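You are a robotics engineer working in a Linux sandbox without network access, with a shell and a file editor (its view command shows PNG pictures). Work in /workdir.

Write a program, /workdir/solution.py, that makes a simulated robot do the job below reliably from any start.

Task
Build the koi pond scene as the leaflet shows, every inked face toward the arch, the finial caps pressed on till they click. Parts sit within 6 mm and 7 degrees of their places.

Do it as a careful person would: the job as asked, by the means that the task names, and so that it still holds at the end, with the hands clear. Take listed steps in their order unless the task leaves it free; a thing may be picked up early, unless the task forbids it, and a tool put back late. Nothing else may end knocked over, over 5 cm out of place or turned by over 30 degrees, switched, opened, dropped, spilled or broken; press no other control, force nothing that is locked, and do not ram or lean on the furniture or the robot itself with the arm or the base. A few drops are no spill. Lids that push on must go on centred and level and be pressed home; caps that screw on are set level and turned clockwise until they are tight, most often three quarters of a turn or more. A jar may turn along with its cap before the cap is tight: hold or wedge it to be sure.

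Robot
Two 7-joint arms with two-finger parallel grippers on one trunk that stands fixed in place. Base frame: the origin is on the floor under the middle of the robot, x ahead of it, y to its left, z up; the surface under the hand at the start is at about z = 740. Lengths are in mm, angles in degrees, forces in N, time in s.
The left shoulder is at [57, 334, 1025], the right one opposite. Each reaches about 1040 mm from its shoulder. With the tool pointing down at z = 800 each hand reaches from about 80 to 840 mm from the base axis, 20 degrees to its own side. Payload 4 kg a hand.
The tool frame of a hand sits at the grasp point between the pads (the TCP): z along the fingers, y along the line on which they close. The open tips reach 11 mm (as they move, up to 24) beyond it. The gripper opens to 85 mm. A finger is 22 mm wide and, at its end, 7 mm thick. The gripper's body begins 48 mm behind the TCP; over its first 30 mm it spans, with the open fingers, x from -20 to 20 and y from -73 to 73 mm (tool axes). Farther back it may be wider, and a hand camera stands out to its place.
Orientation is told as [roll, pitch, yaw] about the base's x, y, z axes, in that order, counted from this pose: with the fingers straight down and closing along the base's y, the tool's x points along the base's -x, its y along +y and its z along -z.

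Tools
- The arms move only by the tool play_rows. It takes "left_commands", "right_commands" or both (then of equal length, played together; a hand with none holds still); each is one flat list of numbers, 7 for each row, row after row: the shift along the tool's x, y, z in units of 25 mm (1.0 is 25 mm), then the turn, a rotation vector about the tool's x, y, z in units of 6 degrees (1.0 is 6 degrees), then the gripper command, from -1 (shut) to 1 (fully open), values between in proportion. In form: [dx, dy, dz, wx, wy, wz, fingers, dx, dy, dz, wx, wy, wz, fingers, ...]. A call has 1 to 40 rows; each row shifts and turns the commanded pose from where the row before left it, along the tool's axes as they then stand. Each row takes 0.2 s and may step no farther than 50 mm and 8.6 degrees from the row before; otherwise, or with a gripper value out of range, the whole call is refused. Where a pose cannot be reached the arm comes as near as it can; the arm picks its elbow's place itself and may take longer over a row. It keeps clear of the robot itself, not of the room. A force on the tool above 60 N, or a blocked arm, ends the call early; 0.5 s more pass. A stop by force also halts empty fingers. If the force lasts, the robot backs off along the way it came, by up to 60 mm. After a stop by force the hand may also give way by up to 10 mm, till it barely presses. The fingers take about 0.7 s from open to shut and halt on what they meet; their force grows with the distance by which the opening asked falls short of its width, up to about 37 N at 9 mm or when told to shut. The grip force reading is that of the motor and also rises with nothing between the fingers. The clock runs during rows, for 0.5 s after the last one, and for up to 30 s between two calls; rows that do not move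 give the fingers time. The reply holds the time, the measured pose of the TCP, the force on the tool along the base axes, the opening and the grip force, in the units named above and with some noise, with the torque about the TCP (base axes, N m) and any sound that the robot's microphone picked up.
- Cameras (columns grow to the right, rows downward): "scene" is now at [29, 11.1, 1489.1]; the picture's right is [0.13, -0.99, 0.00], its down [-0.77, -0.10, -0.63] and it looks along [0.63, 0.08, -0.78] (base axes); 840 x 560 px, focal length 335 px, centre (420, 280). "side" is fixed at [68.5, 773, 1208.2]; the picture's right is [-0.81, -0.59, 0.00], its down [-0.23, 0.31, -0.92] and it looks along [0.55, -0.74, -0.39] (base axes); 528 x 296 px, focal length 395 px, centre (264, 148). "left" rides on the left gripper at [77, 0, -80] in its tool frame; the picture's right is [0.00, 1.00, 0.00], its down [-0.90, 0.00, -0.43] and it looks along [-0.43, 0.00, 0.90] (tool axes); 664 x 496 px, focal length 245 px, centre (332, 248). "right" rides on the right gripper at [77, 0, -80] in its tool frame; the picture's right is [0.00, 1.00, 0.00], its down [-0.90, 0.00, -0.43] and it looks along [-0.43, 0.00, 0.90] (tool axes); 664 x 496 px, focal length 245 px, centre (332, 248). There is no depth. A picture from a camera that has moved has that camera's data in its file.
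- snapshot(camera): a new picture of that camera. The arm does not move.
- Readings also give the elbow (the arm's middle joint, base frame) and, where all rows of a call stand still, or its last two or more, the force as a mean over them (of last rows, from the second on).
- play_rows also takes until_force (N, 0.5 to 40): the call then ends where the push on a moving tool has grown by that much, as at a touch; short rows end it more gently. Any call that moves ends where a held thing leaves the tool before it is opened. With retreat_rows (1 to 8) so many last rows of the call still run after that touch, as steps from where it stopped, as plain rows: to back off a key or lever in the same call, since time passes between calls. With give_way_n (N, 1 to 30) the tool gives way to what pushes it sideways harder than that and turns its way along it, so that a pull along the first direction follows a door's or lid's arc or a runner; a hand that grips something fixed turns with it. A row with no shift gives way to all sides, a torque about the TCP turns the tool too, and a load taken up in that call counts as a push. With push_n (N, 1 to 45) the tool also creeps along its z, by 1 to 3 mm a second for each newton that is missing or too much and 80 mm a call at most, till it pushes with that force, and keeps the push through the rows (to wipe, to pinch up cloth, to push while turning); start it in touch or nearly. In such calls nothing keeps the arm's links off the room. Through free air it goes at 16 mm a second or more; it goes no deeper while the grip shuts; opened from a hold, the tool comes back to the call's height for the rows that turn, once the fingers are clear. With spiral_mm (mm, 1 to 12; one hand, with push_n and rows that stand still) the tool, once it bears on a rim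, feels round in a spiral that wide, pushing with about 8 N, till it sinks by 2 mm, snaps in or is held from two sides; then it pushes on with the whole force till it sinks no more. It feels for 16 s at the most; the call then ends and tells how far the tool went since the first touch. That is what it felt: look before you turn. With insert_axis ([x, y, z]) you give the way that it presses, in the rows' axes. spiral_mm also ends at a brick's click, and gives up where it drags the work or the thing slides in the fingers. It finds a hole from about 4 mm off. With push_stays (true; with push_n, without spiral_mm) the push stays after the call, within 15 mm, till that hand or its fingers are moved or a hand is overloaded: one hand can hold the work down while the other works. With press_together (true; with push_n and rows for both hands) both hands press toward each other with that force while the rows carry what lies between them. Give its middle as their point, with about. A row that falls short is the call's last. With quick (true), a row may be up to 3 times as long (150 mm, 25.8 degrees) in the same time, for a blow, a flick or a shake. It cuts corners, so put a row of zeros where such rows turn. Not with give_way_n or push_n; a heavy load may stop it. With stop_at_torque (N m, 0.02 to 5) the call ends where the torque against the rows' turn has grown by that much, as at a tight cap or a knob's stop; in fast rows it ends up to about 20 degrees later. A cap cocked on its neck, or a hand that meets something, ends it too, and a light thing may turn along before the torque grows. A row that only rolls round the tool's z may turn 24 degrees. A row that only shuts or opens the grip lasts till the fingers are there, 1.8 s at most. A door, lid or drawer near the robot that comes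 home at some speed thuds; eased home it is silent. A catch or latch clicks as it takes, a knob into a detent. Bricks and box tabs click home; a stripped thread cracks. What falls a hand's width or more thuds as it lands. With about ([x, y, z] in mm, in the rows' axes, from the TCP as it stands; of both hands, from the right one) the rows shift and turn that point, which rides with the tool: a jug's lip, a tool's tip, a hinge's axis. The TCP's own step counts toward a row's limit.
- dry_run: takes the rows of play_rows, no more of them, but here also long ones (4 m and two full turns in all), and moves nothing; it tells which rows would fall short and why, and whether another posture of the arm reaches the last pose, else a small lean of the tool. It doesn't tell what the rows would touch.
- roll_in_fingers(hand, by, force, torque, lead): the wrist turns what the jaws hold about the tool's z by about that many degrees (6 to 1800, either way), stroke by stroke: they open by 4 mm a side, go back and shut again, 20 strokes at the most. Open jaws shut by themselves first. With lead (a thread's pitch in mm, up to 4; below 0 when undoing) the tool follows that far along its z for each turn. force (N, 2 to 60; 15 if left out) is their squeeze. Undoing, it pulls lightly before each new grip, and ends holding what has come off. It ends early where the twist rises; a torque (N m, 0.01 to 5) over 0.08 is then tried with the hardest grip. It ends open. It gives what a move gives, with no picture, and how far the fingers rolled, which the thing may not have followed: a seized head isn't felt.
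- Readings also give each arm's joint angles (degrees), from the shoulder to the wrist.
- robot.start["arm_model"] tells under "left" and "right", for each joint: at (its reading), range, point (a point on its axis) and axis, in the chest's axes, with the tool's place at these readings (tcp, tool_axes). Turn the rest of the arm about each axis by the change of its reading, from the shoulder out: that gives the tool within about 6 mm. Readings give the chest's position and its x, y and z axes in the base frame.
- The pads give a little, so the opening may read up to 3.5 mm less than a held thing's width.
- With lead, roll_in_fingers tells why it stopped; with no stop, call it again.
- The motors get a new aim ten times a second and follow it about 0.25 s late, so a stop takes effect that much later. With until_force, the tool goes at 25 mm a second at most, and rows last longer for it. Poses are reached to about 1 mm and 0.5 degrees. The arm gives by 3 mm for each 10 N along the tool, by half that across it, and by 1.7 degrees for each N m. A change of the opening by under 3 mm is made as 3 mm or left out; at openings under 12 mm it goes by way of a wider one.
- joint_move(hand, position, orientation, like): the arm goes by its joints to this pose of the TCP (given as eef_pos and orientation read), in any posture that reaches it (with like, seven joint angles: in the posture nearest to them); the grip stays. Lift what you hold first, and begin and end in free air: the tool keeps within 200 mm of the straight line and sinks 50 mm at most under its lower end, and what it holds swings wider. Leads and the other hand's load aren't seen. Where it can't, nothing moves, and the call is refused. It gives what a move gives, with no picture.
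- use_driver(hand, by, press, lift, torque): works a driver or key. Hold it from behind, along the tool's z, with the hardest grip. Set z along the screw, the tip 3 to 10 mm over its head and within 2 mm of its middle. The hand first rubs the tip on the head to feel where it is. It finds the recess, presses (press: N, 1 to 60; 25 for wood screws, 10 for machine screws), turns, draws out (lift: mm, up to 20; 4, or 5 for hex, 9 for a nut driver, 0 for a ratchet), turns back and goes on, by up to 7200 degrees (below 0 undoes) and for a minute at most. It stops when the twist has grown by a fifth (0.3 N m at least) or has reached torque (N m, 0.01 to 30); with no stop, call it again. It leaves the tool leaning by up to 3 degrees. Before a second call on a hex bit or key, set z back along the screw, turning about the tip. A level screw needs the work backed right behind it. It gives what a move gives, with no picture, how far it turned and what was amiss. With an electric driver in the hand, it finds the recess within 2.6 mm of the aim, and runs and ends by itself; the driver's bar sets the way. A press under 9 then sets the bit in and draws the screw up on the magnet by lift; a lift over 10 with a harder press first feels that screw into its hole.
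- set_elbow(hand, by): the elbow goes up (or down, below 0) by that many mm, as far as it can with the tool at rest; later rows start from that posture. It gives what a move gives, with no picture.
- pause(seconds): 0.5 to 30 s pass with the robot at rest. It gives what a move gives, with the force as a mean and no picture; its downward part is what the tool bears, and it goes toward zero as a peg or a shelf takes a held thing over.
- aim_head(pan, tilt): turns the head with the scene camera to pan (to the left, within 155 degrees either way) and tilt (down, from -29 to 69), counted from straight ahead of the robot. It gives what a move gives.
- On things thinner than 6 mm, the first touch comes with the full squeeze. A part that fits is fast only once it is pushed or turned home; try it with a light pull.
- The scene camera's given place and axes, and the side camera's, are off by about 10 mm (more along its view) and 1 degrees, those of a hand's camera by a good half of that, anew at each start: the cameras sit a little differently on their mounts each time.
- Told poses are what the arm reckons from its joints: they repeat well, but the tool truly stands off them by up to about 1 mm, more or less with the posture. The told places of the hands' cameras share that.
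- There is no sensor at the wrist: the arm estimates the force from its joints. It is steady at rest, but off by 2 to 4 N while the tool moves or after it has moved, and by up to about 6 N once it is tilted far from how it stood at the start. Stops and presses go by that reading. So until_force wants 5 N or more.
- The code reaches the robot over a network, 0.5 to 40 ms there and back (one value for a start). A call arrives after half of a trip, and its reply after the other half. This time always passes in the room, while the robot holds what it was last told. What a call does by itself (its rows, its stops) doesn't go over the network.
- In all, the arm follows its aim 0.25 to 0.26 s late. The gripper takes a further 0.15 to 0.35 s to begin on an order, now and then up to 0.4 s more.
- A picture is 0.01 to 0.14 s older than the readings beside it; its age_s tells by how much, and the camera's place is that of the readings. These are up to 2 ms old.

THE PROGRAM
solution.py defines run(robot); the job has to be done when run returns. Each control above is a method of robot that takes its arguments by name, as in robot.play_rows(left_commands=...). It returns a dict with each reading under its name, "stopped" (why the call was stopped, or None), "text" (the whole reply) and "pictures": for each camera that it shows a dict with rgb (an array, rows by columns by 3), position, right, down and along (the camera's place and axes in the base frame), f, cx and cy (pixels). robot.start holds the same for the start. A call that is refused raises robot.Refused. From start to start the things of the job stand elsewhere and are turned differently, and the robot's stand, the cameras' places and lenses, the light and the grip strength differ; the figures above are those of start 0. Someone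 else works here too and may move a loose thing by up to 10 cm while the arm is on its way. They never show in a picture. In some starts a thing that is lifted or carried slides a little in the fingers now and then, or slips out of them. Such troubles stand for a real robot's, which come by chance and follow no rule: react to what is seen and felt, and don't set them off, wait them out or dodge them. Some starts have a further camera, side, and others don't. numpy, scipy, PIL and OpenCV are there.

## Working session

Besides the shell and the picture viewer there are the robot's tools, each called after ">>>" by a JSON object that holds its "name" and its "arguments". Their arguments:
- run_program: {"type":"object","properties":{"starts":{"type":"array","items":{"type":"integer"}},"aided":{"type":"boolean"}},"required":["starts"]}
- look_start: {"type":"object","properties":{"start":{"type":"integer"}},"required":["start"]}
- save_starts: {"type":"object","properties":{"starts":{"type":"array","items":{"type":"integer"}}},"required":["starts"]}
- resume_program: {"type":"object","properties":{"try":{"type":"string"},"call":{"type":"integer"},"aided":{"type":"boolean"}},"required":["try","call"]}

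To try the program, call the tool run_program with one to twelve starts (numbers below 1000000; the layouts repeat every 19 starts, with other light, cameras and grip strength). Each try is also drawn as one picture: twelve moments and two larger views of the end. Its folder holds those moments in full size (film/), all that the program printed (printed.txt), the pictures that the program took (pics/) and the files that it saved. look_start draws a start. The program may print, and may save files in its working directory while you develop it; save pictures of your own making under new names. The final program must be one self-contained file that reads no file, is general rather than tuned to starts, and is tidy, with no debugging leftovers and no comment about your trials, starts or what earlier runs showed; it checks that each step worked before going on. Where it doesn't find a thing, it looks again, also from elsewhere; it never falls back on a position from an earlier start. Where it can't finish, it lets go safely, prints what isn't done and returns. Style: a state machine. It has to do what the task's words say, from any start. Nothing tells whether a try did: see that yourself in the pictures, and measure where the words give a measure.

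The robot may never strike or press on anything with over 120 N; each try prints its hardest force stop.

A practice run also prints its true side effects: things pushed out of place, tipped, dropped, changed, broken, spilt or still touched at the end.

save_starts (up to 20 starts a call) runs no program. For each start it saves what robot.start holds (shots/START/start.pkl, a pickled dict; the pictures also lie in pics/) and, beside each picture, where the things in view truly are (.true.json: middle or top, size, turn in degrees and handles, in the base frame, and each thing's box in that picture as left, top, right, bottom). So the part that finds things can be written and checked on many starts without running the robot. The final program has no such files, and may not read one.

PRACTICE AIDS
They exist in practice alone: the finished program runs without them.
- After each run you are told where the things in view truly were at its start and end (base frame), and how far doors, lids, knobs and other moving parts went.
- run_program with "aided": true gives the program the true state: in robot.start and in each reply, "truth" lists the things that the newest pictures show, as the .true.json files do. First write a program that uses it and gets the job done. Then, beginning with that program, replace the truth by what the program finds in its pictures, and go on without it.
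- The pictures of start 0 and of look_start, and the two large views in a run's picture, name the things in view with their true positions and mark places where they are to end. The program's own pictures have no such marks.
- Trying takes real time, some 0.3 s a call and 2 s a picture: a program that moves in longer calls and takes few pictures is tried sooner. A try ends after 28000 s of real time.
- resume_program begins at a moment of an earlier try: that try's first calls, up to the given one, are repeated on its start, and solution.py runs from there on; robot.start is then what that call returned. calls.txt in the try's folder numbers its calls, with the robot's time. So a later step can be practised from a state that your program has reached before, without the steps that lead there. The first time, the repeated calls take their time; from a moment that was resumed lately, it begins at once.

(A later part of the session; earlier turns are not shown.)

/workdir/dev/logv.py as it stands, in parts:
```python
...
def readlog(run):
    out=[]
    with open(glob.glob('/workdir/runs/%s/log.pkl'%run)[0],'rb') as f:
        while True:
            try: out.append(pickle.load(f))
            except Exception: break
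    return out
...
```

View /workdir/runs/016_start0/film.png

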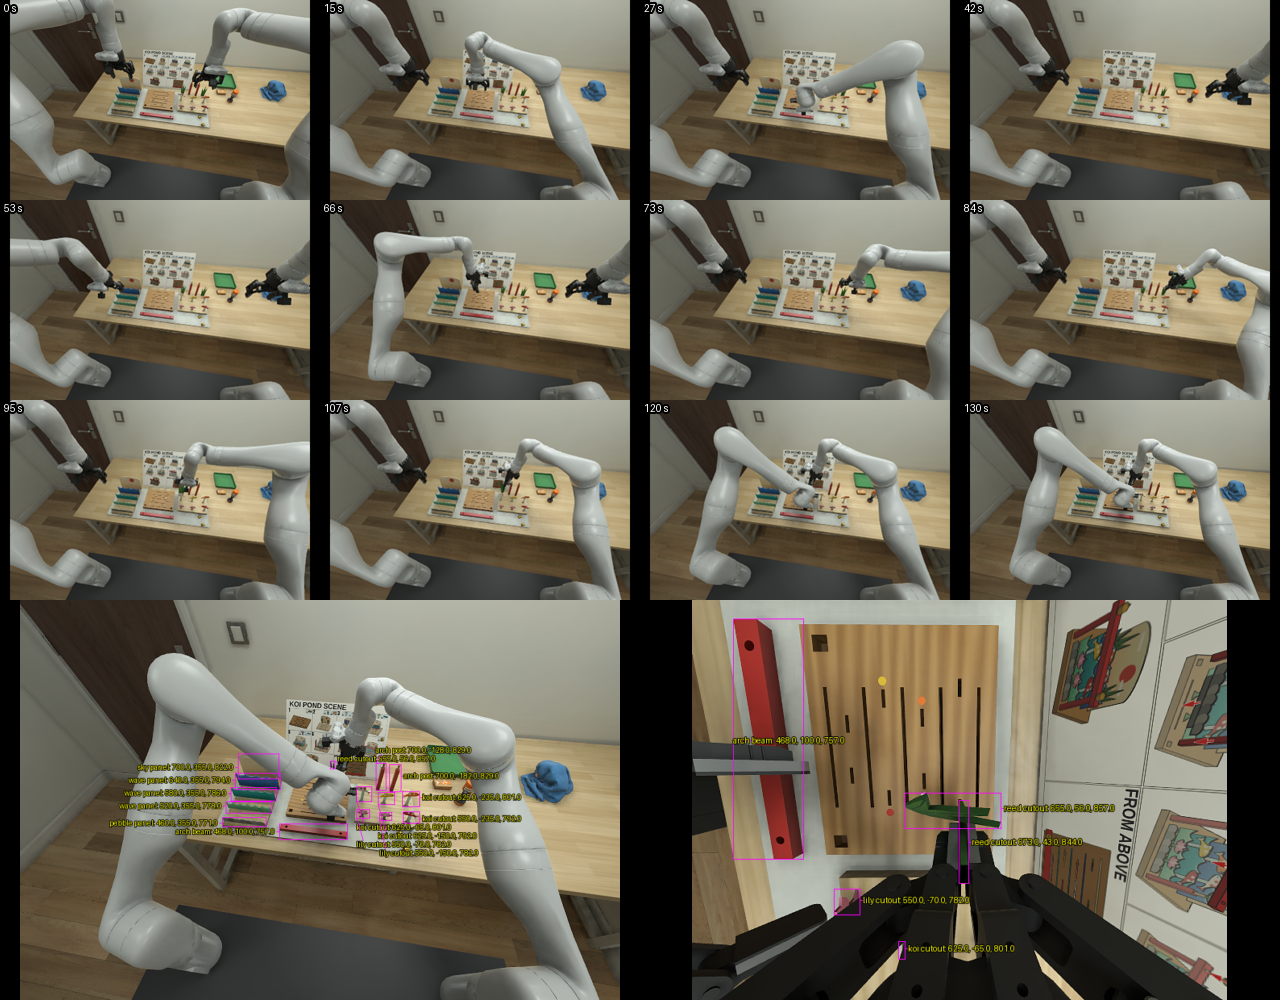

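```bash
cd /workdir/dev; python - <<'EOF'
from logv import *
L=readlog('016_start0')
for i in range(77,84):
    n,kw,r=L[i]
    rows=np.reshape(kw.get('right_commands',[0]*7),(-1,7))
    print(i,n,len(rows),(rows[:,:6].sum(0)*[25,25,25,6,6,6]).round(1),r['right_eef_pos'],r['right_orientation'],r['right_opening'],r['right_grasp_force'],r['right_wrist_force'],r['stopped'])
print(L[82][2]['text'])
EOF
cut -c1-200 ../runs/016_start1/notes.txt | grep -v "look\|LOCATE\|PICK\|plan\|grip" | sed -n '28,260p' | cut -c1-150
```

```text
77 play_rows 2 [ 0.  0.  0. -0. -0. -0.] [698.8, -247.8, 843.0] [0.2, 32.7, -89.9] 2.6 32.1 [-1.3, -1.7, 1.1] None
78 play_rows 4 [ 11.8   0.1 -18.2  -0.2  -0.2  -0.1] [699.1, -247.7, 864.7] [0.1, 32.7, -89.9] 2.6 31.7 [0.0, 0.0, -2.1] None
 100  102.7     play_rows right {'until_force': 12} None [] F [-0.4, -1.9, 0.8] op 19.5 z 845.4 q [-32  62 -53  68  22  65  80]
 102  106.1 CARRY left reed [  26.95 -396.51   17.88    0.02    0.27    0.03] real 172
 107  114.3 ALIGN left reed [-0.27 -0.47 27.85  0.02  0.2  -0.02] real 191
 113  120.1     match reed 1 0.59 [56.51 60.76 27.2   0.03  0.3  -0.02]
 113  120.1   gauge slide [-0.    1.07 -0.55  0.04 -0.   -0.  ] at [-0.49  0.76 27.2   0.03  0.3  -0.02]
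 113  120.1 INSERT left reed [-0.49  0.76 27.2   0.03  0.3  -0.02] real 205
 116  124.2     play_rows right {'until_force': 6} None [] F [-0.5, -1.6, 0.5] op 2.8 z 848.9 q [ 11  64 -47  57  24  56  48]
 118  125.2     match reed 1 0.56 [56.63 60.58  0.04  0.2   0.21 -0.05]
 118  125.2   gauge slide [-0.    1.27 -0.93  0.2   0.    0.  ] at [-0.37  0.58  0.04  0.2   0.21 -0.05]
 118  125.2 RELEASE left reed [-0.37  0.58  0.04  0.2   0.21 -0.05] real 217
 120  128.0 CHECK left reed  real 223
 122  129.1     match reed 1 0.67 [57.   60.58 -1.66 -0.01  0.   -0.  ]
 129  137.9     match reed 1 0.54 [  83.98 -174.7    -3.      0.      0.     -0.1 ]
 134  145.8     play_rows right {'until_force': 12} None [] F [-0.6, -0.1, 0.4] op 20.5 z 851.1 q [  1  57 -39  61  30  69  54]
 136  148.4 CARRY right reed [  25.89 -114.19   18.78    0.11    0.12   -0.32] real 259
 140  152.1 ALIGN right reed [ 0.35  0.78 27.26  0.11  0.12 -0.42] real 268
 147  157.3     match reed 1 0.59 [ 57.09 -59.71  27.15  -0.1    0.16  -0.3 ]
 147  157.3   gauge slide [-0.   -0.34 -0.21 -0.2  -0.    0.  ] at [ 0.09  0.29 27.15 -0.1   0.16 -0.3 ]
 147  157.3 INSERT right reed [ 0.09  0.29 27.15 -0.1   0.16 -0.3 ] real 280
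 150  160.8     play_rows right {'until_force': 6} stopped in row 5 (right hand): the force on the tool changed by as much as was asked; the  [] F [-2
 151  162.1 ALIGN right reed [ 0.53  0.5  27.86 -0.09 -0.34  0.17] real 291
 155  164.3     match reed 1 0.56 [ 57.81 -59.44  27.21  -0.06  -0.31   0.14]
 155  164.3   gauge slide [-0.   -0.4  -0.55 -0.28 -0.   -0.  ] at [ 0.81  0.56 27.21 -0.06 -0.31  0.14]
 155  164.3 INSERT right reed [ 0.81  0.56 27.21 -0.06 -0.31  0.14] real 297
 158  167.8     play_rows right {'until_force': 6} stopped in row 5 (right hand): the force on the tool changed by as much as was asked; the  [] F [-0
 159  169.2 ALIGN right reed [ 1.36  0.76 27.72  0.14 -0.21  0.14] real 308
 163  171.3     match reed 1 0.57 [ 58.59 -59.49  28.42   0.14  -0.2    0.11]
 163  171.3   gauge slide [-0.   -0.42  0.45 -0.27 -0.   -0.  ] at [ 1.59  0.51 28.42  0.14 -0.2   0.11]
 163  171.3 INSERT right reed [ 1.59  0.51 28.42  0.14 -0.2   0.11] real 313
 166  175.1     play_rows right {'until_force': 6} stopped in row 5 (right hand): the force on the tool changed by as much as was asked; the  [] F [-0
 167  176.4 ALIGN right reed [-1.85  0.41 27.71 -0.26  0.3   0.05] real 326
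 171  178.6     match reed 1 0.58 [ 55.08 -59.54  27.01  -0.33   0.3    0.06]
 171  178.6   gauge slide [-0.   -0.17 -0.18 -0.23 -0.   -0.  ] at [-1.92  0.46 27.01 -0.33  0.3   0.06]
 171  178.6 INSERT right reed [-1.92  0.46 27.01 -0.33  0.3   0.06] real 332
 174  182.7     play_rows right {'until_force': 6} None [] F [0.2, -1.8, 0.3] op 2.8 z 855.4 q [ 14  59 -38  54  30  72  46]
 176  183.7     match reed 1 0.56 [ 56.76 -59.27  -0.34  -0.17   0.3    0.06]
 176  183.7   gauge slide [-0.   -0.2  -1.05 -0.28 -0.    0.  ] at [-0.24  0.73 -0.34 -0.17  0.3   0.06]
 176  183.7 RELEASE right reed [-0.24  0.73 -0.34 -0.17  0.3   0.06] real 346
 178  186.5 CHECK right reed  real 352
 180  187.5     match reed 1 0.72 [ 57.   -59.33  -0.87  -0.    -0.    -0.  ]
 185  192.7     match sky 1 0.64 [ 85.14 255.09  -3.     0.     0.    -0.33]
 190  201.2     play_rows left {'until_force': 12} None [] F [-0.1, 0.6, 0.4] op 20.5 z 885.6 q [-31  58 -52  65  23  70  80]
 192  203.8 CARRY sky [ 10.09 255.06  17.89   0.01  -0.03  -0.44] real 383
 199  214.7 ALIGN sky [ 0.99 -0.59 27.56 -0.35 -0.14 -0.  ] real 404
 206  222.3     match sky 1 0.68 [76.23 -0.98 29.35 -0.53  0.24 -0.06]
 206  222.3   gauge slide [ 0.   -0.2   1.35 -0.17  0.   -0.  ] at [ 0.23 -0.98 29.35 -0.53  0.24 -0.06]
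 206  222.3 INSERT sky [ 0.23 -0.98 29.35 -0.53  0.24 -0.06] real 415
 209  226.6     play_rows left {'until_force': 6} None [] F [1.7, -0.3, -1.3] op 2.8 z 888.4 q [ -5  57 -48  64  22  63  58]
 211  227.7     match sky 1 0.65 [75.85  0.34  0.78 -0.06  0.15 -0.02]
 211  227.7   gauge slide [-0.   -0.39  1.57 -0.2   0.   -0.  ] at [-0.15  0.34  0.78 -0.06  0.15 -0.02]
 211  227.7 RELEASE sky [-0.15  0.34  0.78 -0.06  0.15 -0.02] real 425
 213  230.6 CHECK sky  real 431
 215  231.6     match sky 1 0.65 [76.    0.05  0.64 -0.29 -0.   -0.  ]
 223  242.6     match blue wave 1 0.87 [ 25.29 254.99  -3.     0.     0.    -0.14]
 227  250.4     play_rows left {'until_force': 12} None [] F [0.9, -1.3, -1.3] op 20.1 z 812.2 q [-54  82 -58  61   4  79 110]
 229  253.0 CARRY blue wave [-12.03 255.32  18.13   0.26  -0.29  -0.05] real 467
 235  264.1 ALIGN blue wave [-0.3  -0.35 27.7  -0.16  0.21 -0.11] real 492
 241  270.1     match blue wave 1 0.74 [37.83 -0.66 28.06 -0.28  0.24 -0.1 ]
 241  270.1   gauge slide [ 0.   -0.18  0.24 -0.22  0.   -0.  ] at [-0.17 -0.66 28.06 -0.28  0.24 -0.1 ]
 241  270.1 INSERT blue wave [-0.17 -0.66 28.06 -0.28  0.24 -0.1 ] real 505
 244  274.4     play_rows left {'until_force': 6} None [] F [2.8, 0.8, -1.7] op 2.8 z 817.0 q [-37  79 -60  82   0  46 100]
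 246  275.4     match blue wave 1 0.79 [38.17 -0.07  0.34  0.34  0.18 -0.02]
 246  275.4   gauge slide [ 0.   -0.21  0.25 -0.21  0.   -0.  ] at [ 0.17 -0.07  0.34  0.34  0.18 -0.02]
 246  275.4 RELEASE blue wave [ 0.17 -0.07  0.34  0.34  0.18 -0.02] real 520
 248  278.2 CHECK blue wave  real 525
 250  279.3     match blue wave 1 0.79 [38.   -0.08  0.    0.01 -0.    0.  ]
 254  282.9     match orange koi 1 0.72 [  10.3  -335.1    -3.      0.      0.      0.07]
 258  289.1     play_rows right {'until_force': 12} None [] F [-2.4, -0.9, 0.3] op 19.5 z 854.8 q [-26  47 -41  87  20  55  73]
 260  292.0 CARRY orange koi [  -8.11 -367.71   17.98   -0.18   -0.35    0.01] real 550
 267  304.7 ALIGN orange koi [ 0.54 -0.25 27.28 -0.01 -0.14 -0.06] real 582
 274  312.1     match orange koi 1 0.79 [19.6  32.39 28.32  0.21 -0.14 -0.1 ]
 274  312.1   gauge slide [0.   0.57 0.5  0.21 0.   0.  ] at [ 0.6   0.39 28.32  0.21 -0.14 -0.1 ]
 274  312.1 INSERT orange koi [ 0.6   0.39 28.32  0.21 -0.14 -0.1 ] real 602
 277  315.8     play_rows right {'until_force': 6} stopped in row 5 (right hand): the force on the tool changed by as much as was asked; the  [] F [-1
 278  317.1 ALIGN orange koi [-0.46  0.33 27.71  0.11  0.35 -0.1 ] real 618
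 282  319.4     match orange koi 1 0.79 [18.42 32.13 27.47  0.18  0.35 -0.1 ]
 282  319.4   gauge slide [0.   0.56 0.69 0.28 0.   0.  ] at [-0.58  0.13 27.47  0.18  0.35 -0.1 ]
 282  319.4 INSERT orange koi [-0.58  0.13 27.47  0.18  0.35 -0.1 ] real 624
 285  323.2     play_rows right {'until_force': 6} stopped in row 6 (right hand): the force on the tool changed by as much as was asked; the  [] F [-1
 286  324.5 ALIGN orange koi [ 1.73  0.28 27.97  0.28 -0.14  0.4 ] real 637
 290  326.7     match orange koi 1 0.78 [20.8  31.9  27.69  0.04 -0.14  0.4 ]
 290  326.7   gauge slide [ 0.    0.16  0.75  0.04  0.   -0.  ] at [ 1.8  -0.1  27.69  0.04 -0.14  0.4 ]
 290  326.7 INSERT orange koi [ 1.8  -0.1  27.69  0.04 -0.14  0.4 ] real 644
 293  331.2     play_rows right {'until_force': 6} None [] F [-1.0, -0.5, 1.0] op 2.8 z 858.1 q [ 19  58 -36  59  23  63  42]
 295  332.2     match orange koi 1 0.81 [18.33 32.3   0.93  0.12 -0.14 -0.1 ]
 295  332.2   gauge slide [ 0.    0.26  0.59  0.12  0.   -0.  ] at [-0.67  0.3   0.93  0.12 -0.14 -0.1 ]
 295  332.2 RELEASE orange koi [-0.67  0.3   0.93  0.12 -0.14 -0.1 ] real 661
 297  335.0 CHECK orange koi  real 668
 299  336.0     match orange koi 1 0.87 [19.   32.28 -0.2  -0.08 -0.    0.  ]
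 307  346.9     match white koi 1 0.75 [   9.94 -165.1    -3.      0.      0.      0.15]
 311  352.9     play_rows right {'until_force': 12} None [] F [-2.5, -0.9, 0.1] op 19.5 z 856.1 q [  3  47 -34  79  24  59  51]
 313  355.6 CARRY white koi [  -8.38 -133.7    19.66   -0.1    -0.25    0.14] real 703
 317  359.1 ALIGN white koi [ 0.38 -0.3  27.7  -0.11 -0.15  0.14] real 713
 324  364.3     match white koi 1 0.80 [ 19.53 -31.93  28.08   0.13  -0.15   0.15]
 324  364.3   gauge slide [-0.    0.39 -0.21  0.23  0.   -0.  ] at [ 0.53  0.07 28.08  0.13 -0.15  0.15]
 324  364.3 INSERT white koi [ 0.53  0.07 28.08  0.13 -0.15  0.15] real 727
 327  368.6     play_rows right {'until_force': 6} None [] F [-0.7, 0.0, 0.1] op 2.8 z 859.7 q [ 18  55 -33  61  25  68  43]
 329  369.6     match white koi 1 0.79 [ 19.41 -31.45   0.9    0.06  -0.15   0.35]
 329  369.6   gauge slide [-0.    0.46 -0.3   0.16  0.    0.  ] at [ 0.41  0.55  0.9   0.06 -0.15  0.35]
 329  369.6 RELEASE white koi [ 0.41  0.55  0.9   0.06 -0.15  0.35] real 742
 331  372.4 CHECK white koi  real 748
 333  373.4     match white koi 1 0.87 [ 19.   -31.45  -0.02   0.06  -0.     0.  ]
 337  377.1     match teal wave 1 0.86 [-34.64 254.75  -3.     0.     0.    -0.01]
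 341  384.3     play_rows left {'until_force': 12} None [] F [1.7, 0.6, -0.5] op 19.5 z 807.6 q [-60  74 -54  79   4  67 112]
 343  387.1 CARRY teal wave [-34.65 255.61  19.21   0.25  -0.17  -0.01] real 771
 350  398.9 ALIGN teal wave [-0.97 -0.12 26.17  0.35 -0.14  0.  ] real 794
 357  408.2     match teal wave 1 0.78 [-0.58 -0.95 26.65  0.13 -0.13 -0.  ]
 357  408.2   gauge slide [ 0.   -0.82 -0.16 -0.23  0.    0.  ] at [-0.58 -0.95 26.65  0.13 -0.13 -0.  ]
 357  408.2 INSERT teal wave [-0.58 -0.95 26.65  0.13 -0.13 -0.  ] real 814
 360  412.3     play_rows left {'until_force': 6} None [] F [2.5, 0.4, -0.4] op 3.1 z 812.5 q [-37  72 -57  92  -1  38  99]
 362  413.3     match teal wave 1 0.81 [ 0.25 -0.04  0.77 -0.16  0.11 -0.03]
 362  413.3   gauge slide [ 0.   -0.8  -0.37 -0.22  0.    0.  ] at [ 0.25 -0.04  0.77 -0.16  0.11 -0.03]
 362  413.3 RELEASE teal wave [ 0.25 -0.04  0.77 -0.16  0.11 -0.03] real 826
 364  416.1 CHECK teal wave  real 831
 366  417.1     match teal wave 1 0.84 [-0.    0.02  0.18 -0.02 -0.   -0.  ]
 370  420.4     match yellow koi 1 0.68 [  10.02 -250.24   -3.      0.      0.     -0.03]
 374  426.4     play_rows right {'until_force': 12} None [] F [-2.0, -0.8, -0.8] op 20.5 z 837.0 q [-16  49 -41  88  23  51  63]
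 376  429.1 CARRY yellow koi [  29.17 -301.82   18.84    0.01    0.04    0.07] real 854
 384  443.6 ALIGN yellow koi [ 0.75 -0.89 27.14 -0.01 -0.24  0.09] real 892
 391  451.4     match yellow koi 1 0.78 [-17.98  50.36  27.93  -0.25  -0.25   0.04]
 391  451.4   gauge slide [ 0.    1.54  0.13 -0.25  0.    0.  ] at [ 1.02  0.36 27.93 -0.25 -0.25  0.04]
 391  451.4 INSERT yellow koi [ 1.02  0.36 27.93 -0.25 -0.25  0.04] real 913
 394  455.7     play_rows right {'until_force': 6} None [] F [-1.3, -0.8, -1.8] op 2.8 z 840.5 q [ 21  56 -35  66  24  57  38]
 396  456.7     match yellow koi 1 0.76 [-18.97  49.68   0.64  -0.    -0.15  -0.43]
 396  456.7   gauge slide [-0.    1.46 -0.18  0.    0.    0.  ] at [ 0.03 -0.32  0.64 -0.   -0.15 -0.43]
 396  456.7 RELEASE yellow koi [ 0.03 -0.32  0.64 -0.   -0.15 -0.43] real 929
 398  459.5 CHECK yellow koi  real 935
 400  460.5     match yellow koi 1 0.80 [-19.    49.73   0.07   0.05  -0.    -0.  ]
 407  469.8     match red koi 1 0.66 [ -64.96 -335.09   -3.      0.      0.     -0.25]
 411  475.8     play_rows right {'until_force': 12} None [] F [-2.9, -2.8, -0.5] op 20.1 z 837.5 q [-21  39 -36 104  25  46  63]
 413  478.4 CARRY red koi [ -46.19 -286.05   19.88   -0.09    0.04   -0.38] real 969
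 418  484.7 ALIGN red koi [ 0.73 -0.7  27.01 -0.11 -0.26 -0.01] real 986
 424  488.6     match red koi 1 0.82 [-18.32 -50.18  26.31   0.01  -0.24   0.04]
 424  488.6   gauge slide [-0.    0.4  -0.94  0.09 -0.   -0.  ] at [ 0.68 -0.18 26.31  0.01 -0.24  0.04]
 424  488.6 INSERT red koi [ 0.68 -0.18 26.31  0.01 -0.24  0.04] real 998
 427  492.7     play_rows right {'until_force': 6} None [] F [-2.1, -1.4, 0.3] op 2.8 z 842.4 q [ 16  51 -33  73  25  60  40]
 429  493.7     match red koi 1 0.83 [-19.37 -49.99   1.11  -0.06   0.26   0.07]
 429  493.7   gauge slide [-0.    0.38 -0.85  0.02 -0.   -0.  ] at [-0.37  0.01  1.11 -0.06  0.26  0.07]
 429  493.7 RELEASE red koi [-0.37  0.01  1.11 -0.06  0.26  0.07] real 1013
 431  496.7 CHECK red koi  real 1021
 433  497.7     match red koi 1 0.86 [-19.   -49.39  -0.17   0.21   0.     0.  ]
 435  497.7     no route left [-150.23  254.51  115.25] slack 25
 437  497.7     no route left [-129.02  254.51   94.04] slack 34
 439  497.7     no route left [-134.9   254.51  122.03] slack 84
 443  502.1     match green wave 1 0.78 [-94.55 254.75  -3.     0.     0.    -0.01]
 447  507.9     play_rows left {'until_force': 12} None [] F [1.1, -0.3, -0.4] op 19.5 z 810.3 q [-152  -39 -138  111  -40   45  128]
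 449  510.6 CARRY green wave [-56.24 253.89  18.43   0.09  -0.17   0.11] real 1049
 457  524.9 ALIGN green wave [-1.63 -0.64 26.57  0.16 -0.05  0.04] real 1084
 461  525.9     no route right [-124.01   -0.    102.73] slack 178
 466  536.7     match green wave 1 0.73 [-39.78  -0.34  27.3    0.06  -0.16   0.  ]
 466  536.7   gauge slide [ 0.   -0.18  0.09 -0.1  -0.    0.  ] at [-1.78 -0.34 27.3   0.06 -0.16  0.  ]
 466  536.7 INSERT green wave [-1.78 -0.34 27.3   0.06 -0.16  0.  ] real 1115
 469  541.0     play_rows left {'until_force': 6} None [] F [0.5, 0.4, 0.1] op 2.8 z 813.7 q [-131  -51 -140   84  -38   59   90]
 471  542.0     match green wave 1 0.76 [-37.56   0.36   0.65  -0.14   0.34  -0.  ]
 471  542.0   gauge slide [ 0.   -0.19 -0.21 -0.2  -0.   -0.  ] at [ 0.44  0.36  0.65 -0.14  0.34 -0.  ]
 471  542.0 RELEASE green wave [ 0.44  0.36  0.65 -0.14  0.34 -0.  ] real 1130
 473  544.8 CHECK green wave  real 1133
 475  545.8     match green wave 1 0.74 [-38.     0.31   0.1    0.01  -0.     0.  ]
 479  549.1     match lily 1 0.63 [ -64.59 -250.2    -3.      0.      0.     -0.05]
 483  555.1     play_rows right {'until_force': 12} None [] F [-1.1, -0.7, 0.8] op 20.1 z 816.9 q [-20  48 -51 103  40  47  43]
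 485  557.8 CARRY left lily [  -6.75 -277.09   19.67   -0.19   -0.08   -0.07] real 1152
 492  570.8 ALIGN left lily [ 0.7  -0.73 27.52  0.   -0.27 -0.01] real 1186
 499  577.7     match lily 1 0.67 [-56.56  26.14  28.01   0.25  -0.27  -0.02]
 499  577.7   gauge slide [-0.    0.5   0.04  0.15  0.    0.  ] at [ 0.44  0.14 28.01  0.25 -0.27 -0.02]
 499  577.7 INSERT left lily [ 0.44  0.14 28.01  0.25 -0.27 -0.02] real 1201
 502  582.0     play_rows right {'until_force': 6} None [] F [-2.0, 0.1, 1.7] op 2.8 z 820.7 q [ 17  57 -46  75  39  58  25]
 504  583.0     match lily 1 0.50 [-56.97  25.8    1.47  -0.28  -0.27  -0.02]
 504  583.0     match lily 1 0.50 [-56.97  25.61   1.48  -0.57  -0.27  -0.02]
 504  583.0   gauge slide [ 0.    0.51 -0.16 -0.18 -0.   -0.  ] at [ 0.03 -0.39  1.48 -0.57 -0.27 -0.02]
 504  583.0 RELEASE left lily [ 0.03 -0.39  1.48 -0.57 -0.27 -0.02] real 1212
 506  585.9 CHECK left lily  real 1216
 508  587.0     match lily 1 0.75 [-57.    25.94   0.21   0.41   0.     0.  ]
 516  598.0     match lily 1 0.63 [ -64.57 -170.07   -3.      0.      0.     -0.16]
 520  604.1     play_rows right {'until_force': 12} None [] F [-0.1, -1.0, 1.5] op 20.1 z 817.1 q [ -5  49 -48  97  41  51  32]
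 522  606.9 CARRY right lily [  -7.69 -144.5    19.8    -0.19   -0.08   -0.18] real 1242
 528  614.0 ALIGN right lily [ 0.61 -0.26 27.66 -0.19 -0.07 -0.19] real 1261
 534  621.8     match lily 1 0.68 [-56.52 -26.01  27.43   0.16  -0.08  -0.15]
 534  621.8   gauge slide [ 0.    0.43 -0.4   0.45  0.    0.  ] at [ 0.48 -0.01 27.43  0.16 -0.08 -0.15]
 534  621.8 INSERT right lily [ 0.48 -0.01 27.43  0.16 -0.08 -0.15] real 1285
 537  626.0     play_rows right {'until_force': 6} None [] F [-1.5, -0.1, 0.0] op 2.8 z 819.9 q [ 14  55 -45  79  39  59  25]
 539  627.0     match lily 1 0.56 [-57.33 -25.29   0.18   0.29  -0.08  -0.16]
 539  627.0   gauge slide [ 0.    0.84 -0.14  0.58  0.    0.  ] at [-0.33  0.71  0.18  0.29 -0.08 -0.16]
 539  627.0 RELEASE right lily [-0.33  0.71  0.18  0.29 -0.08 -0.16] real 1302
 541  629.8 CHECK right lily  real 1308
 543  630.8     match lily 1 0.71 [-57.   -25.26   0.16   0.35  -0.    -0.  ]
 547  634.3     match pebbles 1 0.85 [-154.84  254.75   -3.      0.      0.      0.  ]
 551  640.6     play_rows left {'until_force': 12} None [] F [2.2, 1.4, -0.4] op 20.5 z 796.8 q [-69  66 -74 116  51  52  62]
 553  644.2 CARRY pebbles [-78.92 255.36  17.8    0.3   -0.01   0.18] real 1334
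 560  656.5 ALIGN pebbles [-0.28  0.83 25.61  0.45 -0.21  0.15] real 1362
 567  664.7     match pebbles 1 0.55 [-76.48  -0.05  27.25   0.55  -0.21   0.17]
 567  664.7   gauge slide [-0.   -1.17  1.35  0.1  -0.   -0.  ] at [-0.48 -0.05 27.25  0.55 -0.21  0.17]
 567  664.7 INSERT pebbles [-0.48 -0.05 27.25  0.55 -0.21  0.17] real 1382
 570  669.2     play_rows left {'until_force': 6} None [] F [2.1, 0.9, 0.4] op 2.8 z 800.1 q [-27  62 -65 106  50  39  34]
 572  670.2     match pebbles 1 0.61 [-76.03  -0.34   1.13  -0.82   0.16  -0.29]
 572  670.2   gauge slide [ 0.   -1.16  0.84 -0.39 -0.    0.  ] at [-0.03 -0.34  1.13 -0.82  0.16 -0.29]
 572  670.2 RELEASE pebbles [-0.03 -0.34  1.13 -0.82  0.16 -0.29] real 1397
 574  672.8 CHECK pebbles  real 1402
 576  673.8     match pebbles 1 0.67 [-76.    -0.36  -0.01  -0.19  -0.     0.  ]
 581  679.8     match post 1 0.75 [  85.18 -281.91   -3.      0.      0.     -0.15]
 586  688.7     play_rows right {'until_force': 12} None [] F [-1.1, -0.4, 1.3] op 31.6 z 869.3 q [-18  56 -47  68  28  66  67]
 588  691.4 CARRY left post [ 161.59 -380.57   18.5     0.11   -0.17   -0.17] real 1433
 596  705.9 ALIGN left post [ 2.37  0.14 28.06  0.1  -0.17 -0.27] real 1463
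 604  715.7     match post 1 0.83 [-73.96  98.84  29.24  -0.06  -0.17  -0.2 ]
 604  715.7   gauge slide [ 0.01 -0.59  0.68 -0.16  0.    0.  ] at [ 2.04 -0.16 29.24 -0.06 -0.17 -0.2 ]
 604  715.7 INSERT left post [ 2.04 -0.16 29.24 -0.06 -0.17 -0.2 ] real 1483
 607  720.0     play_rows right {'until_force': 6} None [] F [-1.1, -0.9, 1.5] op 13.9 z 872.6 q [ 25  54 -42  66  28  60  28]
 607  720.0 RELEASE left post [-0.09 -0.34  1.14 -0.16  0.32  0.21] real 1490
 609  722.8 CHECK left post  real 1493
 611  723.8     match post 1 0.80 [-75.99  99.02   6.     0.07  -0.    -0.  ]
 611  723.8 RECOVER left post the left post stands too high  real 1495
 618  734.0     match post 1 0.88 [-73.89  99.05  -3.     0.07  -0.     0.02]
 625  745.9     play_rows right {'until_force': 12} None [] F [-1.5, -1.2, 0.4] op 30.7 z 868.7 q [ 26  54 -40  66  27  60  29]
 627  748.8 CARRY left post [ 1.14  1.49 17.85 -0.    0.52  0.15] real 1524
 631  752.8 ALIGN left post [ 0.14  0.59 26.14 -0.    0.03  0.05] real 1532
 638  760.0     match post 1 0.74 [-76.61  98.55  30.21   0.26   0.03   0.18]
 638  760.0   gauge slide [ 0.   -0.64  3.97  0.27  0.    0.  ] at [-0.61 -0.45 30.21  0.26  0.03  0.18]
 638  760.0 INSERT left post [-0.61 -0.45 30.21  0.26  0.03  0.18] real 1547
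 641  764.3     play_rows right {'until_force': 6} None [] F [-1.0, -0.8, 0.7] op 13.9 z 868.7 q [ 26  54 -40  67  28  60  28]
 641  764.3 RELEASE left post [ 0.2  -0.14  0.52  0.27  0.13  0.2 ] real 1556
 643  767.0 CHECK left post  real 1560
 645  768.0     match post 1 0.72 [-75.99  98.99   6.     0.4   -0.    -0.  ]
 645  768.0 RECOVER left post the left post stands too high  real 1562
 652  777.8     match post 1 0.90 [-71.65  99.41  -3.     0.4   -0.     0.17]
 659  791.3     play_rows right {'until_force': 12} None [] F [-2.1, -1.8, -1.1] op 30.7 z 868.8 q [ 26  54 -38  66  26  59  30]
 661  794.3 CARRY left post [ 1.32  0.37 18.01  0.5   1.   -0.19] real 1606
 665  799.2 ALIGN left post [-0.38  0.52 27.36  0.2   0.22 -0.16] real 1615
 672  806.6     match post 1 0.74 [-77.96  99.07  31.12   0.05   0.22   0.2 ]
 672  806.6   gauge slide [ 0.    0.08  3.86 -0.14  0.    0.  ] at [-1.96  0.07 31.12  0.05  0.22  0.2 ]
 672  806.6 INSERT left post [-1.96  0.07 31.12  0.05  0.22  0.2 ] real 1632
 675  810.9     play_rows right {'until_force': 6} None [] F [-0.6, -1.0, 0.0] op 13.9 z 868.7 q [ 26  54 -39  67  26  59  28]
 675  810.9 RELEASE left post [ 0.34  0.03  0.42 -0.04  0.13 -0.33] real 1643
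 677  813.5 CHECK left post  real 1648
 679  814.5     match post 1 0.81 [-76.    98.87   3.     0.1    0.    -0.  ]Traceback (most recent call last):
  File "<stdin>", line 6, in <module>
KeyError: 'right_eef_pos'
```

```bash
cd /workdir/dev; cat > rows.py <<'EOF'
import sys; from logv import *
L=readlog(sys.argv[1]); a,b=int(sys.argv[2]),int(sys.argv[3])
for i in range(a,min(b+1,len(L))):
    n,kw,r=L[i]
    if n in('dry_run','snapshot') or isinstance(r,str): print(i,n); continue
    h='left' if 'left_commands' in kw else 'right' if 'right_commands' in kw else kw.get('hand',sys.argv[4] if len(sys.argv)>4 else 'right')
    rows=np.reshape(kw.get(h+'_commands',[0]*7),(-1,7))
    print(i,n,h[0],len(rows),r[h+'_eef_pos'],r[h+'_orientation'],r[h+'_opening'],'F',r[h+'_wrist_force'],r[h+'_ft_torque'],str(r['stopped'])[:18],[l for l in r['text'].split('\n') if 'heard' in l])
EOF
python rows.py 016_start0 77 83; python rows.py 016_start1 146 176;  python rows.py 016_start1 275 294; cut -c1-170 ../runs/016_start1/notes.txt | grep -v "LOCATE\|PICK\|grip" | awk '$1>690' | grep -v "match cap 1 0.[0-3]" | head -90
```

```text
77 play_rows r 2 [698.8, -247.8, 843.0] [0.2, 32.7, -89.9] 2.6 F [-1.3, -1.7, 1.1] [0.15, -0.35, -0.22] None []
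78 play_rows r 4 [699.1, -247.7, 864.7] [0.1, 32.7, -89.9] 2.6 F [0.0, 0.0, -2.1] [-0.07, -0.07, -0.35] None []
79 dry_run
80 play_rows r 5 [699.2, -247.6, 940.3] [0.1, 32.7, -89.9] 2.6 F [-0.5, -0.2, -1.3] [-0.04, -0.01, -0.13] None []
81 play_rows r 4 [672.2, -248.0, 940.5] [0.2, 32.7, -89.9] 2.6 F [-0.1, 0.1, -0.5] [-0.05, -0.25, -0.18] None []
82 play_rows r 14 [671.3, 2.1, 939.1] [-0.1, 32.6, -89.9] 0.0 F [-0.3, 0.9, -0.3] [-0.15, -0.05, 0.01] stopped in row 9 ( ['heard: thud']
83 dry_run
146 pause r 1 [622.7, -10.6, 882.1] [-0.1, 4.1, -90.3] 2.8 F [-1.3, -2.7, -1.3] [0.46, -0.1, 0.06] None []
147 snapshot
148 play_rows r 2 [621.5, -11.0, 874.5] [-0.1, 4.1, -89.9] 2.8 F [-0.4, -0.5, 0.4] [0.23, 0.03, 0.17] None []
149 play_rows r 2 [622.8, -10.9, 871.9] [0.4, 4.2, -89.8] 2.8 F [0.9, 0.8, 0.8] [-0.06, 0.2, 0.1] None []
150 play_rows r 8 [622.8, -11.0, 867.7] [0.4, 4.1, -89.8] 2.8 F [-2.0, 0.5, 1.1] [-0.07, -0.21, 0.15] stopped in row 5 ( []
151 play_rows r 4 [622.4, -10.4, 882.8] [0.4, 4.1, -89.8] 2.8 F [0.4, -1.1, 0.0] [0.2, 0.09, -0.1] None []
152 pause r 1 [622.5, -10.5, 882.4] [0.4, 4.1, -89.8] 2.8 F [0.3, -1.1, -0.1] [0.2, 0.08, -0.11] None []
153 snapshot
154 pause r 1 [622.5, -10.6, 882.5] [0.4, 4.2, -89.8] 2.8 F [0.4, -1.1, 0.0] [0.2, 0.1, -0.12] None []
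155 snapshot
156 play_rows r 2 [623.6, -11.6, 875.4] [-0.1, 4.1, -90.3] 2.8 F [-0.3, -0.5, -2.0] [0.03, 0.07, 0.14] None []
157 play_rows r 2 [623.3, -10.8, 870.6] [-0.1, 4.1, -89.8] 2.8 F [-0.1, -0.1, -1.2] [-0.01, 0.09, 0.14] None []
158 play_rows r 8 [623.9, -10.8, 867.7] [-0.1, 4.1, -89.8] 2.8 F [-0.2, -1.6, -0.6] [0.21, 0.19, 0.12] stopped in row 5 ( []
159 play_rows r 4 [623.2, -10.7, 883.0] [0.3, 4.4, -89.8] 2.8 F [-2.8, -0.6, -1.3] [0.1, -0.29, -0.22] None []
160 pause r 1 [623.2, -10.8, 882.6] [0.2, 4.4, -89.8] 2.8 F [-2.9, -0.4, -1.2] [0.07, -0.3, -0.21] None []
161 snapshot
162 pause r 1 [623.3, -10.8, 882.7] [0.3, 4.4, -89.8] 2.8 F [-2.9, -0.5, -1.2] [0.1, -0.3, -0.21] None []
163 snapshot
164 play_rows r 3 [621.1, -11.9, 873.8] [0.3, 4.4, -89.8] 2.8 F [0.3, -0.6, -0.6] [0.15, 0.18, 0.15] None []
165 play_rows r 2 [620.5, -10.5, 871.1] [-0.2, 4.4, -89.8] 2.8 F [0.4, -1.7, -1.0] [0.36, 0.15, 0.16] None []
166 play_rows r 8 [621.1, -10.5, 867.9] [-0.2, 4.4, -89.8] 2.8 F [-0.5, -0.6, -0.1] [0.15, 0.07, 0.18] stopped in row 5 ( []
167 play_rows r 4 [620.6, -10.3, 882.0] [-0.2, 4.0, -89.9] 2.8 F [-1.6, -0.9, -1.4] [0.17, -0.12, -0.15] None []
168 pause r 1 [620.6, -10.3, 881.8] [-0.2, 3.9, -89.9] 2.8 F [-1.1, -1.1, -1.8] [0.17, -0.06, -0.13] None []
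169 snapshot
170 pause r 1 [620.7, -10.3, 881.9] [-0.2, 3.9, -89.9] 2.8 F [-1.1, -1.2, -1.9] [0.16, -0.09, -0.13] None []
171 snapshot
172 play_rows r 2 [621.9, -9.4, 874.0] [0.3, 4.4, -89.9] 2.8 F [-2.7, 1.2, -0.6] [-0.16, -0.24, 0.07] None []
173 play_rows r 2 [622.1, -10.8, 872.1] [-0.3, 4.4, -89.9] 2.8 F [-2.2, 0.6, -1.9] [-0.01, -0.17, 0.05] None []
174 play_rows r 8 [622.5, -10.4, 855.4] [-0.2, 4.1, -89.9] 2.8 F [0.2, -1.8, 0.3] [0.0, 0.04, 0.2] None []
175 pause r 1 [622.4, -10.3, 855.4] [-0.2, 4.1, -89.9] 2.8 F [0.2, -2.1, -0.6] [-0.02, 0.04, 0.21] None []
176 snapshot
275 play_rows r 3 [584.6, 77.1, 877.2] [0.2, 11.9, -90.0] 2.8 F [-1.4, -0.8, -0.6] [0.18, 0.0, 0.11] None []
276 play_rows r 2 [583.3, 77.6, 873.8] [-0.3, 11.9, -90.1] 2.8 F [0.2, -1.9, 0.8] [0.41, 0.18, 0.12] None []
277 play_rows r 8 [583.3, 77.6, 871.1] [-0.3, 11.9, -90.1] 2.8 F [-1.8, -2.0, 1.5] [0.4, -0.13, 0.05] stopped in row 5 ( []
278 play_rows r 4 [584.1, 77.4, 885.4] [-0.3, 11.9, -90.1] 2.8 F [-0.5, -2.1, 1.8] [0.42, 0.13, -0.15] None []
279 pause r 1 [584.1, 77.3, 884.9] [-0.3, 11.9, -90.1] 2.8 F [-0.6, -2.3, 1.8] [0.44, 0.13, -0.15] None []
280 snapshot
281 pause r 1 [584.1, 77.3, 885.0] [-0.3, 11.9, -90.1] 2.8 F [-0.5, -2.1, 1.8] [0.41, 0.13, -0.16] None []
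282 snapshot
283 play_rows r 3 [584.7, 77.9, 876.9] [0.2, 11.5, -90.0] 2.8 F [-1.8, -1.4, 1.3] [0.36, -0.21, 0.06] None []
284 play_rows r 2 [585.4, 77.2, 874.1] [0.1, 12.0, -89.4] 2.8 F [-1.3, -0.8, -0.6] [0.25, -0.19, 0.04] None []
285 play_rows r 8 [585.4, 77.2, 871.3] [0.2, 12.0, -89.5] 2.8 F [-1.3, -1.5, -0.8] [0.44, -0.17, 0.13] stopped in row 6 ( []
286 play_rows r 4 [585.7, 77.3, 885.5] [0.2, 12.0, -89.5] 2.8 F [-3.1, -1.2, -0.9] [0.37, -0.35, -0.22] None []
287 pause r 1 [585.7, 77.2, 885.1] [0.2, 12.0, -89.5] 2.8 F [-3.1, -1.3, -0.9] [0.39, -0.32, -0.21] None []
288 snapshot
289 pause r 1 [585.7, 77.2, 885.2] [0.2, 12.0, -89.5] 2.8 F [-3.1, -1.2, -0.9] [0.38, -0.34, -0.22] None []
290 snapshot
291 play_rows r 3 [582.7, 77.0, 876.9] [-0.3, 11.9, -90.1] 2.8 F [-0.7, 0.0, -0.4] [0.3, 0.04, 0.09] None []
292 play_rows r 2 [582.7, 78.3, 874.2] [0.2, 12.0, -90.0] 2.8 F [0.3, -0.3, -1.0] [0.21, 0.12, 0.17] None []
293 play_rows r 8 [583.2, 77.5, 858.1] [0.3, 12.0, -89.9] 2.8 F [-1.0, -0.5, 1.0] [0.23, -0.09, 0.2] None []
294 pause r 1 [583.2, 77.5, 858.6] [0.2, 12.0, -90.0] 2.8 F [-1.2, -0.7, 0.9] [0.22, -0.09, 0.22] None []
 691  833.2     play_rows right {'until_force': 12} None [] F [-2.3, -1.1, 0.9] op 30.4 z 869.5 q [ -4  54 -37  64  28  69  60]
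 693  836.0 CARRY right post [ 161.97 -128.18   18.58    0.11   -0.18    0.37] real 1682
 697  842.0 ALIGN right post [-0.31 -0.06 26.62  0.3   0.12  0.  ] real 1694
 699  843.0   look right #110 25 28 [566.09  51.01 768.46  -0.5 ] err [-0.48  0.45 -0.2 ] q [  7  40 -40  87  25  59  38]
 703  846.5   look left #111 43 43 [566.15  51.04 768.46  -0.49] err [ 1.77  2.73 -0.34] q [ 31  44 -56 110  81  68  54]
 703  846.5     match post 1 0.85 [-76.09 -99.15  27.27   0.24   0.12   0.06]
 703  846.5   gauge slide [ 0.12  0.05  0.37 -0.06  0.    0.  ] at [-0.09 -0.15 27.27  0.24  0.12  0.06]
 703  846.5 INSERT right post [-0.09 -0.15 27.27  0.24  0.12  0.06] real 1705
 706  850.6     play_rows right {'until_force': 6} None [] F [0.2, -1.2, 1.1] op 13.9 z 872.7 q [  8  42 -38  90  26  55  36]
 706  850.6 RELEASE right post [ 0.49  0.06  0.48  0.24 -0.38  0.03] real 1715
 708  853.2 CHECK right post  real 1719
 710  854.2   look left #112 30 32 [566.14  51.04 768.46  -0.5 ] err [ 1.78  2.72 -0.35] q [ 31  43 -56 110  81  68  54]
 710  854.2     match post 1 0.72 [-75.91 -98.72   6.     0.06  -0.     0.  ]
 710  854.2 RECOVER right post the right post stands too high  real 1721
 719  867.2   look right #113 31 33 [566.32  51.01 768.45  -0.51] err [-0.66  0.53 -0.15] q [  7  30 -57 106  53  57  91]
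 719  867.2     match post 1 0.87 [-72.23 -98.73  -3.     0.06  -0.     0.14]
 719  867.2   plan right about 0 grasp [  0.    -1.67 103.94] [ 0.    0.07 -1.  ] [-0.    1.    0.07]
 724  875.6     play_rows right {'until_force': 12} None [] F [-0.8, -0.1, -0.8] op 31.3 z 869.3 q [  8  43 -38  89  27  56  36]
 726  878.5 CARRY right post [ 1.75 -0.09 18.65  0.4   0.92  0.14] real 1760
 730  881.9 ALIGN right post [-0.61  0.21 27.83  0.2   0.02 -0.23] real 1767
 732  882.9   look right #114 22 24 [567.52  51.2  768.44  -0.12] err [-0.86  0.4  -0.05] q [  8  40 -40  87  24  60  37]
 737  890.4   look left #115 29 32 [567.78  51.18 768.46  -0.06] err [ 1.71  2.78 -0.43] q [ 31  43 -54 110  81  68  54]
 737  890.4     match post 1 0.80 [-78.78 -98.82  31.94  -0.31   0.02  -0.68]
 737  890.4   gauge slide [ 0.15 -0.46  3.78 -0.5  -0.   -0.  ] at [-2.78  0.18 31.94 -0.31  0.02 -0.68]
 737  890.4 INSERT right post [-2.78  0.18 31.94 -0.31  0.02 -0.68] real 1783
 740  895.1     play_rows right {'until_force': 6} None [] F [-0.2, -0.8, 1.2] op 13.9 z 869.2 q [  7  43 -40  89  27  55  37]
 740  895.1 RELEASE right post [ 0.19 -0.12  0.57  0.2   0.12  0.32] real 1792
 742  897.7 CHECK right post  real 1797
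 744  898.7   look left #116 29 31 [567.79  51.17 768.46  -0.04] err [ 1.69  2.78 -0.41] q [ 31  43 -54 110  81  68  54]
 744  898.7     match post 1 0.74 [-75.94 -98.91   3.     0.14   0.    -0.  ]
 744  898.7 SEARCH beam  real 1798
 753  910.8   look right #117 28 33 [567.91  51.09 768.44  -0.03] err [-0.48  0.52 -0.22] q [ -6  34 -71 101  33  70 105]
 753  910.8     match beam 1 0.63 [-173.67  -44.97  -20.      0.      0.    -16.17]
 753  910.8     match cap 1 0.87 [-155.18 -244.32  -10.3    30.63   86.17  -30.63]
 753  910.8     match cap 1 0.69 [-132.83 -326.84  -10.3    61.17   74.1   -61.17]
 753  910.8     match cap 1 0.41 [-44.29 107.85 -10.3  -13.01  89.32  13.01]
 753  910.8     match cap 1 0.69 [-132.83 -326.84  -10.3    61.17   74.1   -61.17]
 753  910.8     match cap 1 0.41 [-44.29 107.85 -10.3  -13.01  89.32  13.01]
 757  917.1   look right #118 17 19 [567.91  51.09 768.44  -0.03] err [-0.53  0.37 -0.16] q [ 17  36 -58 106  47  59  83]
 757  917.1     match beam 1 0.63 [-173.03  -45.19  -20.      0.      0.    -16.35]
 757  917.1   plan left about 0 grasp [ 0.   0.  26.5] [ 0.  0. -1.] [-0. -1.  0.]
 763  925.4   look left #119 17 17 [567.91  51.09 768.44  -0.03] err [ 1.37  2.28 -0.27] q [ 14  46 -50  98  41  55  28]
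 763  925.4     match beam 1 0.79 [-172.96  -45.39  -20.      0.      0.    -16.23]
 763  925.4     match beam 2 0.79 [-172.97  -45.58  -20.61    0.      0.    -16.22]
 765  928.5     play_rows left {'until_force': 12} None [] F [1.2, -0.1, -0.2] op 36.3 z 775.0 q [ 17  51 -44 101  46  48  23]
 767  931.1 CARRY beam [ -96.6   -46.04 -113.01   -0.13    0.21  -16.04] real 1839
 771  937.3 ALIGN beam [ 0.69  0.16 38.61 -0.43  0.01 -0.19] real 1850
 773  938.3   look left #120 16 16 [567.91  51.09 768.44  -0.03] err [ 0.9   2.28 -0.16] q [  6  41 -50  80  32  73  33]
 775  938.3     no route right [-190.95   80.49  199.28] slack 104
 776  938.3     no route right [-167.21   63.87  191.51] slack 116
 778  938.3     no route right [-198.3    85.63  179.02] slack 99
 780  938.3     no route right [-214.68   97.11  207.04] slack 90
 784  951.1   look right #121 27 29 [568.44  51.11 768.48  -0.  ] err [-0.71  0.43 -0.39] q [ 53  49 -51  87  75 100  42]
 788  954.1   look right #122 28 30 [568.61  51.13 768.48   0.02] err [-0.67  0.45 -0.17] q [ 21  29 -67 133  96  66  47]
 788  954.1     match beam 3 0.86 [-76.47   1.12 154.63  -0.33   0.01  -0.42]
 788  954.1   gauge slide [-0.37  1.    0.77  0.1  -0.   -0.3 ] at [-0.47  1.12 39.63 -0.33  0.01 -0.42]
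 788  954.1 INSERT beam [-0.47  1.12 39.63 -0.33  0.01 -0.42] real 1894
 791  959.7     play_rows left {'until_force': 6} None [] F [1.6, -0.3, -1.4] op 22.0 z 910.8 q [  6  44 -49  82  34  69  30]
 793  960.7   look right #123 29 30 [568.63  51.17 768.48   0.03] err [-0.68  0.43 -0.15] q [ 21  29 -67 133  96  66  47]
 793  960.7     match beam 1 0.71 [-75.07  -0.16 115.77   0.07   0.1   -0.09]
 793  960.7   gauge slide [-0.04  0.75  0.43  0.09  0.   -0.36] at [ 0.93 -0.16  0.77  0.07  0.1  -0.09]
 793  960.7 RELEASE beam [ 0.93 -0.16  0.77  0.07  0.1  -0.09] real 1911
 795  963.5 CHECK beam  real 1916
 797  964.5   look right #124 28 30 [568.66  51.2  768.48   0.04] err [-0.7   0.42 -0.1 ] q [ 21  29 -67 133  96  66  47]
 797  964.5     match beam 1 0.85 [-75.2   -0.24 115.4   -0.03   0.    -0.16]
 801  967.9   look right #125 12 14 [568.66  51.2  768.48   0.04] err [-0.24  0.55 -0.04] q [-24  44 -70 125  68  52  92]
 801  967.9     match cap 1 0.71 [-156.12 -244.11  -10.34   31.23   86.01  -31.23]
 801  967.9   plan right about 90 grasp [-18.11   0.    20.55] [ 0.94  0.   -0.34] [0.34 0.   0.94]
 803  967.9     no route right [-140.36 -257.29   67.78] slack 198
 808  975.1     no route right [-140.36 -257.29   67.78] slack 198
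 811  987.9     joint_move right {} None [] F [-2.4, 1.0, -0.4] op 85.2 z 1089.0 q [-49  13 -43  91  -2  96 -34]
 815  991.2   look right #126 13 16 [568.66  51.2  768.48   0.04] err [-0.27  0.48 -0.12] q [-16  42 -36 102   8  54 -60]
 815  991.2     match cap 1 0.84 [-156.67 -243.92  -10.34   31.81   85.86  -31.81]
 815  991.2     match cap 2 0.84 [-156.3  -244.23   -9.85   31.64   85.91  -31.64]
 817  994.3     play_rows right {'until_force': 12} None [] F [-3.4, -0.1, -0.2] op 27.3 z 777.0 q [-14  48 -32 104  11  46 -60]
 819  997.0 CARRY left cap [-343.66   79.58 -117.87   97.67   44.89  -97.83] real 1972
 823 1008.6 FEEL left cap [-0.14  0.15 23.84 -0.01 -0.24 -0.08] real 2000
 825 1009.7   look right #127 0 0 [568.66  51.2  768.48   0.04] err [-0.58  0.5   0.19] q [-18  81 -82 101  49  13  36]
 828 1012.6     play_rows right {'until_force': 6} stopped in row 4 (right hand): the force on the tool changed by as much as was asked; the  [] F [-2.9, -2.1, 0.5] op 19
 832 1016.3     play_rows right {'until_force': 6} stopped in row 4 (right hand): the force on the tool changed by as much as was asked; the  [] F [-3.6, -1.0, 2.4] op 19
 836 1020.9     play_rows right {'until_force': 6} stopped in row 7 (right hand): the force on the tool changed by as much as was asked; the  [] F [-2.6, -0.5, 0.7] op 19
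 836 1020.9 PRESS left cap [ 4.43  0.25 11.81 -0.25 -0.14 -0.14] real 2039
 837 1025.4     play_rows right {'until_force': 24} stopped in row 17 (right hand): the force on the tool changed by as much as was asked; the [] F [-0.6, 0.7, 2.6] op 20
 838 1029.4     play_rows right {'until_force': 32} stopped in row 18 (right hand): the force on the tool changed by as much as was asked; the [] F [-0.6, 0.4, 0.9] op 19
 839 1034.1     play_rows right {'until_force': 40} stopped in row 21 (right hand): the force on the tool changed by as much as was asked; the [] F [-1.7, -1.3, 3.3] op 1
 840 1035.8 RECOVER left cap the left cap does not click [ 9.25 -3.99 23.07 -1.3   0.92 -0.05] real 2095
 840 1035.8 CARRY left cap [ 9.25 -3.99 23.07 -1.3   0.92 -0.05] real 2095
 844 1038.9 FEEL left cap [ 0.26  0.3  22.04 -0.05 -0.24  0.13] real 2101
 846 1039.9   look right #128 0 0 [568.66  51.2  768.48   0.04] err [-0.58  0.5   0.19] q [-18  82 -82 101  47  13  38]
 849 1044.0     play_rows right {'until_force': 6} stopped in row 9 (right hand): the force on the tool changed by as much as was asked; the  [] F [-0.9, -1.1, -0.4] op 1
```

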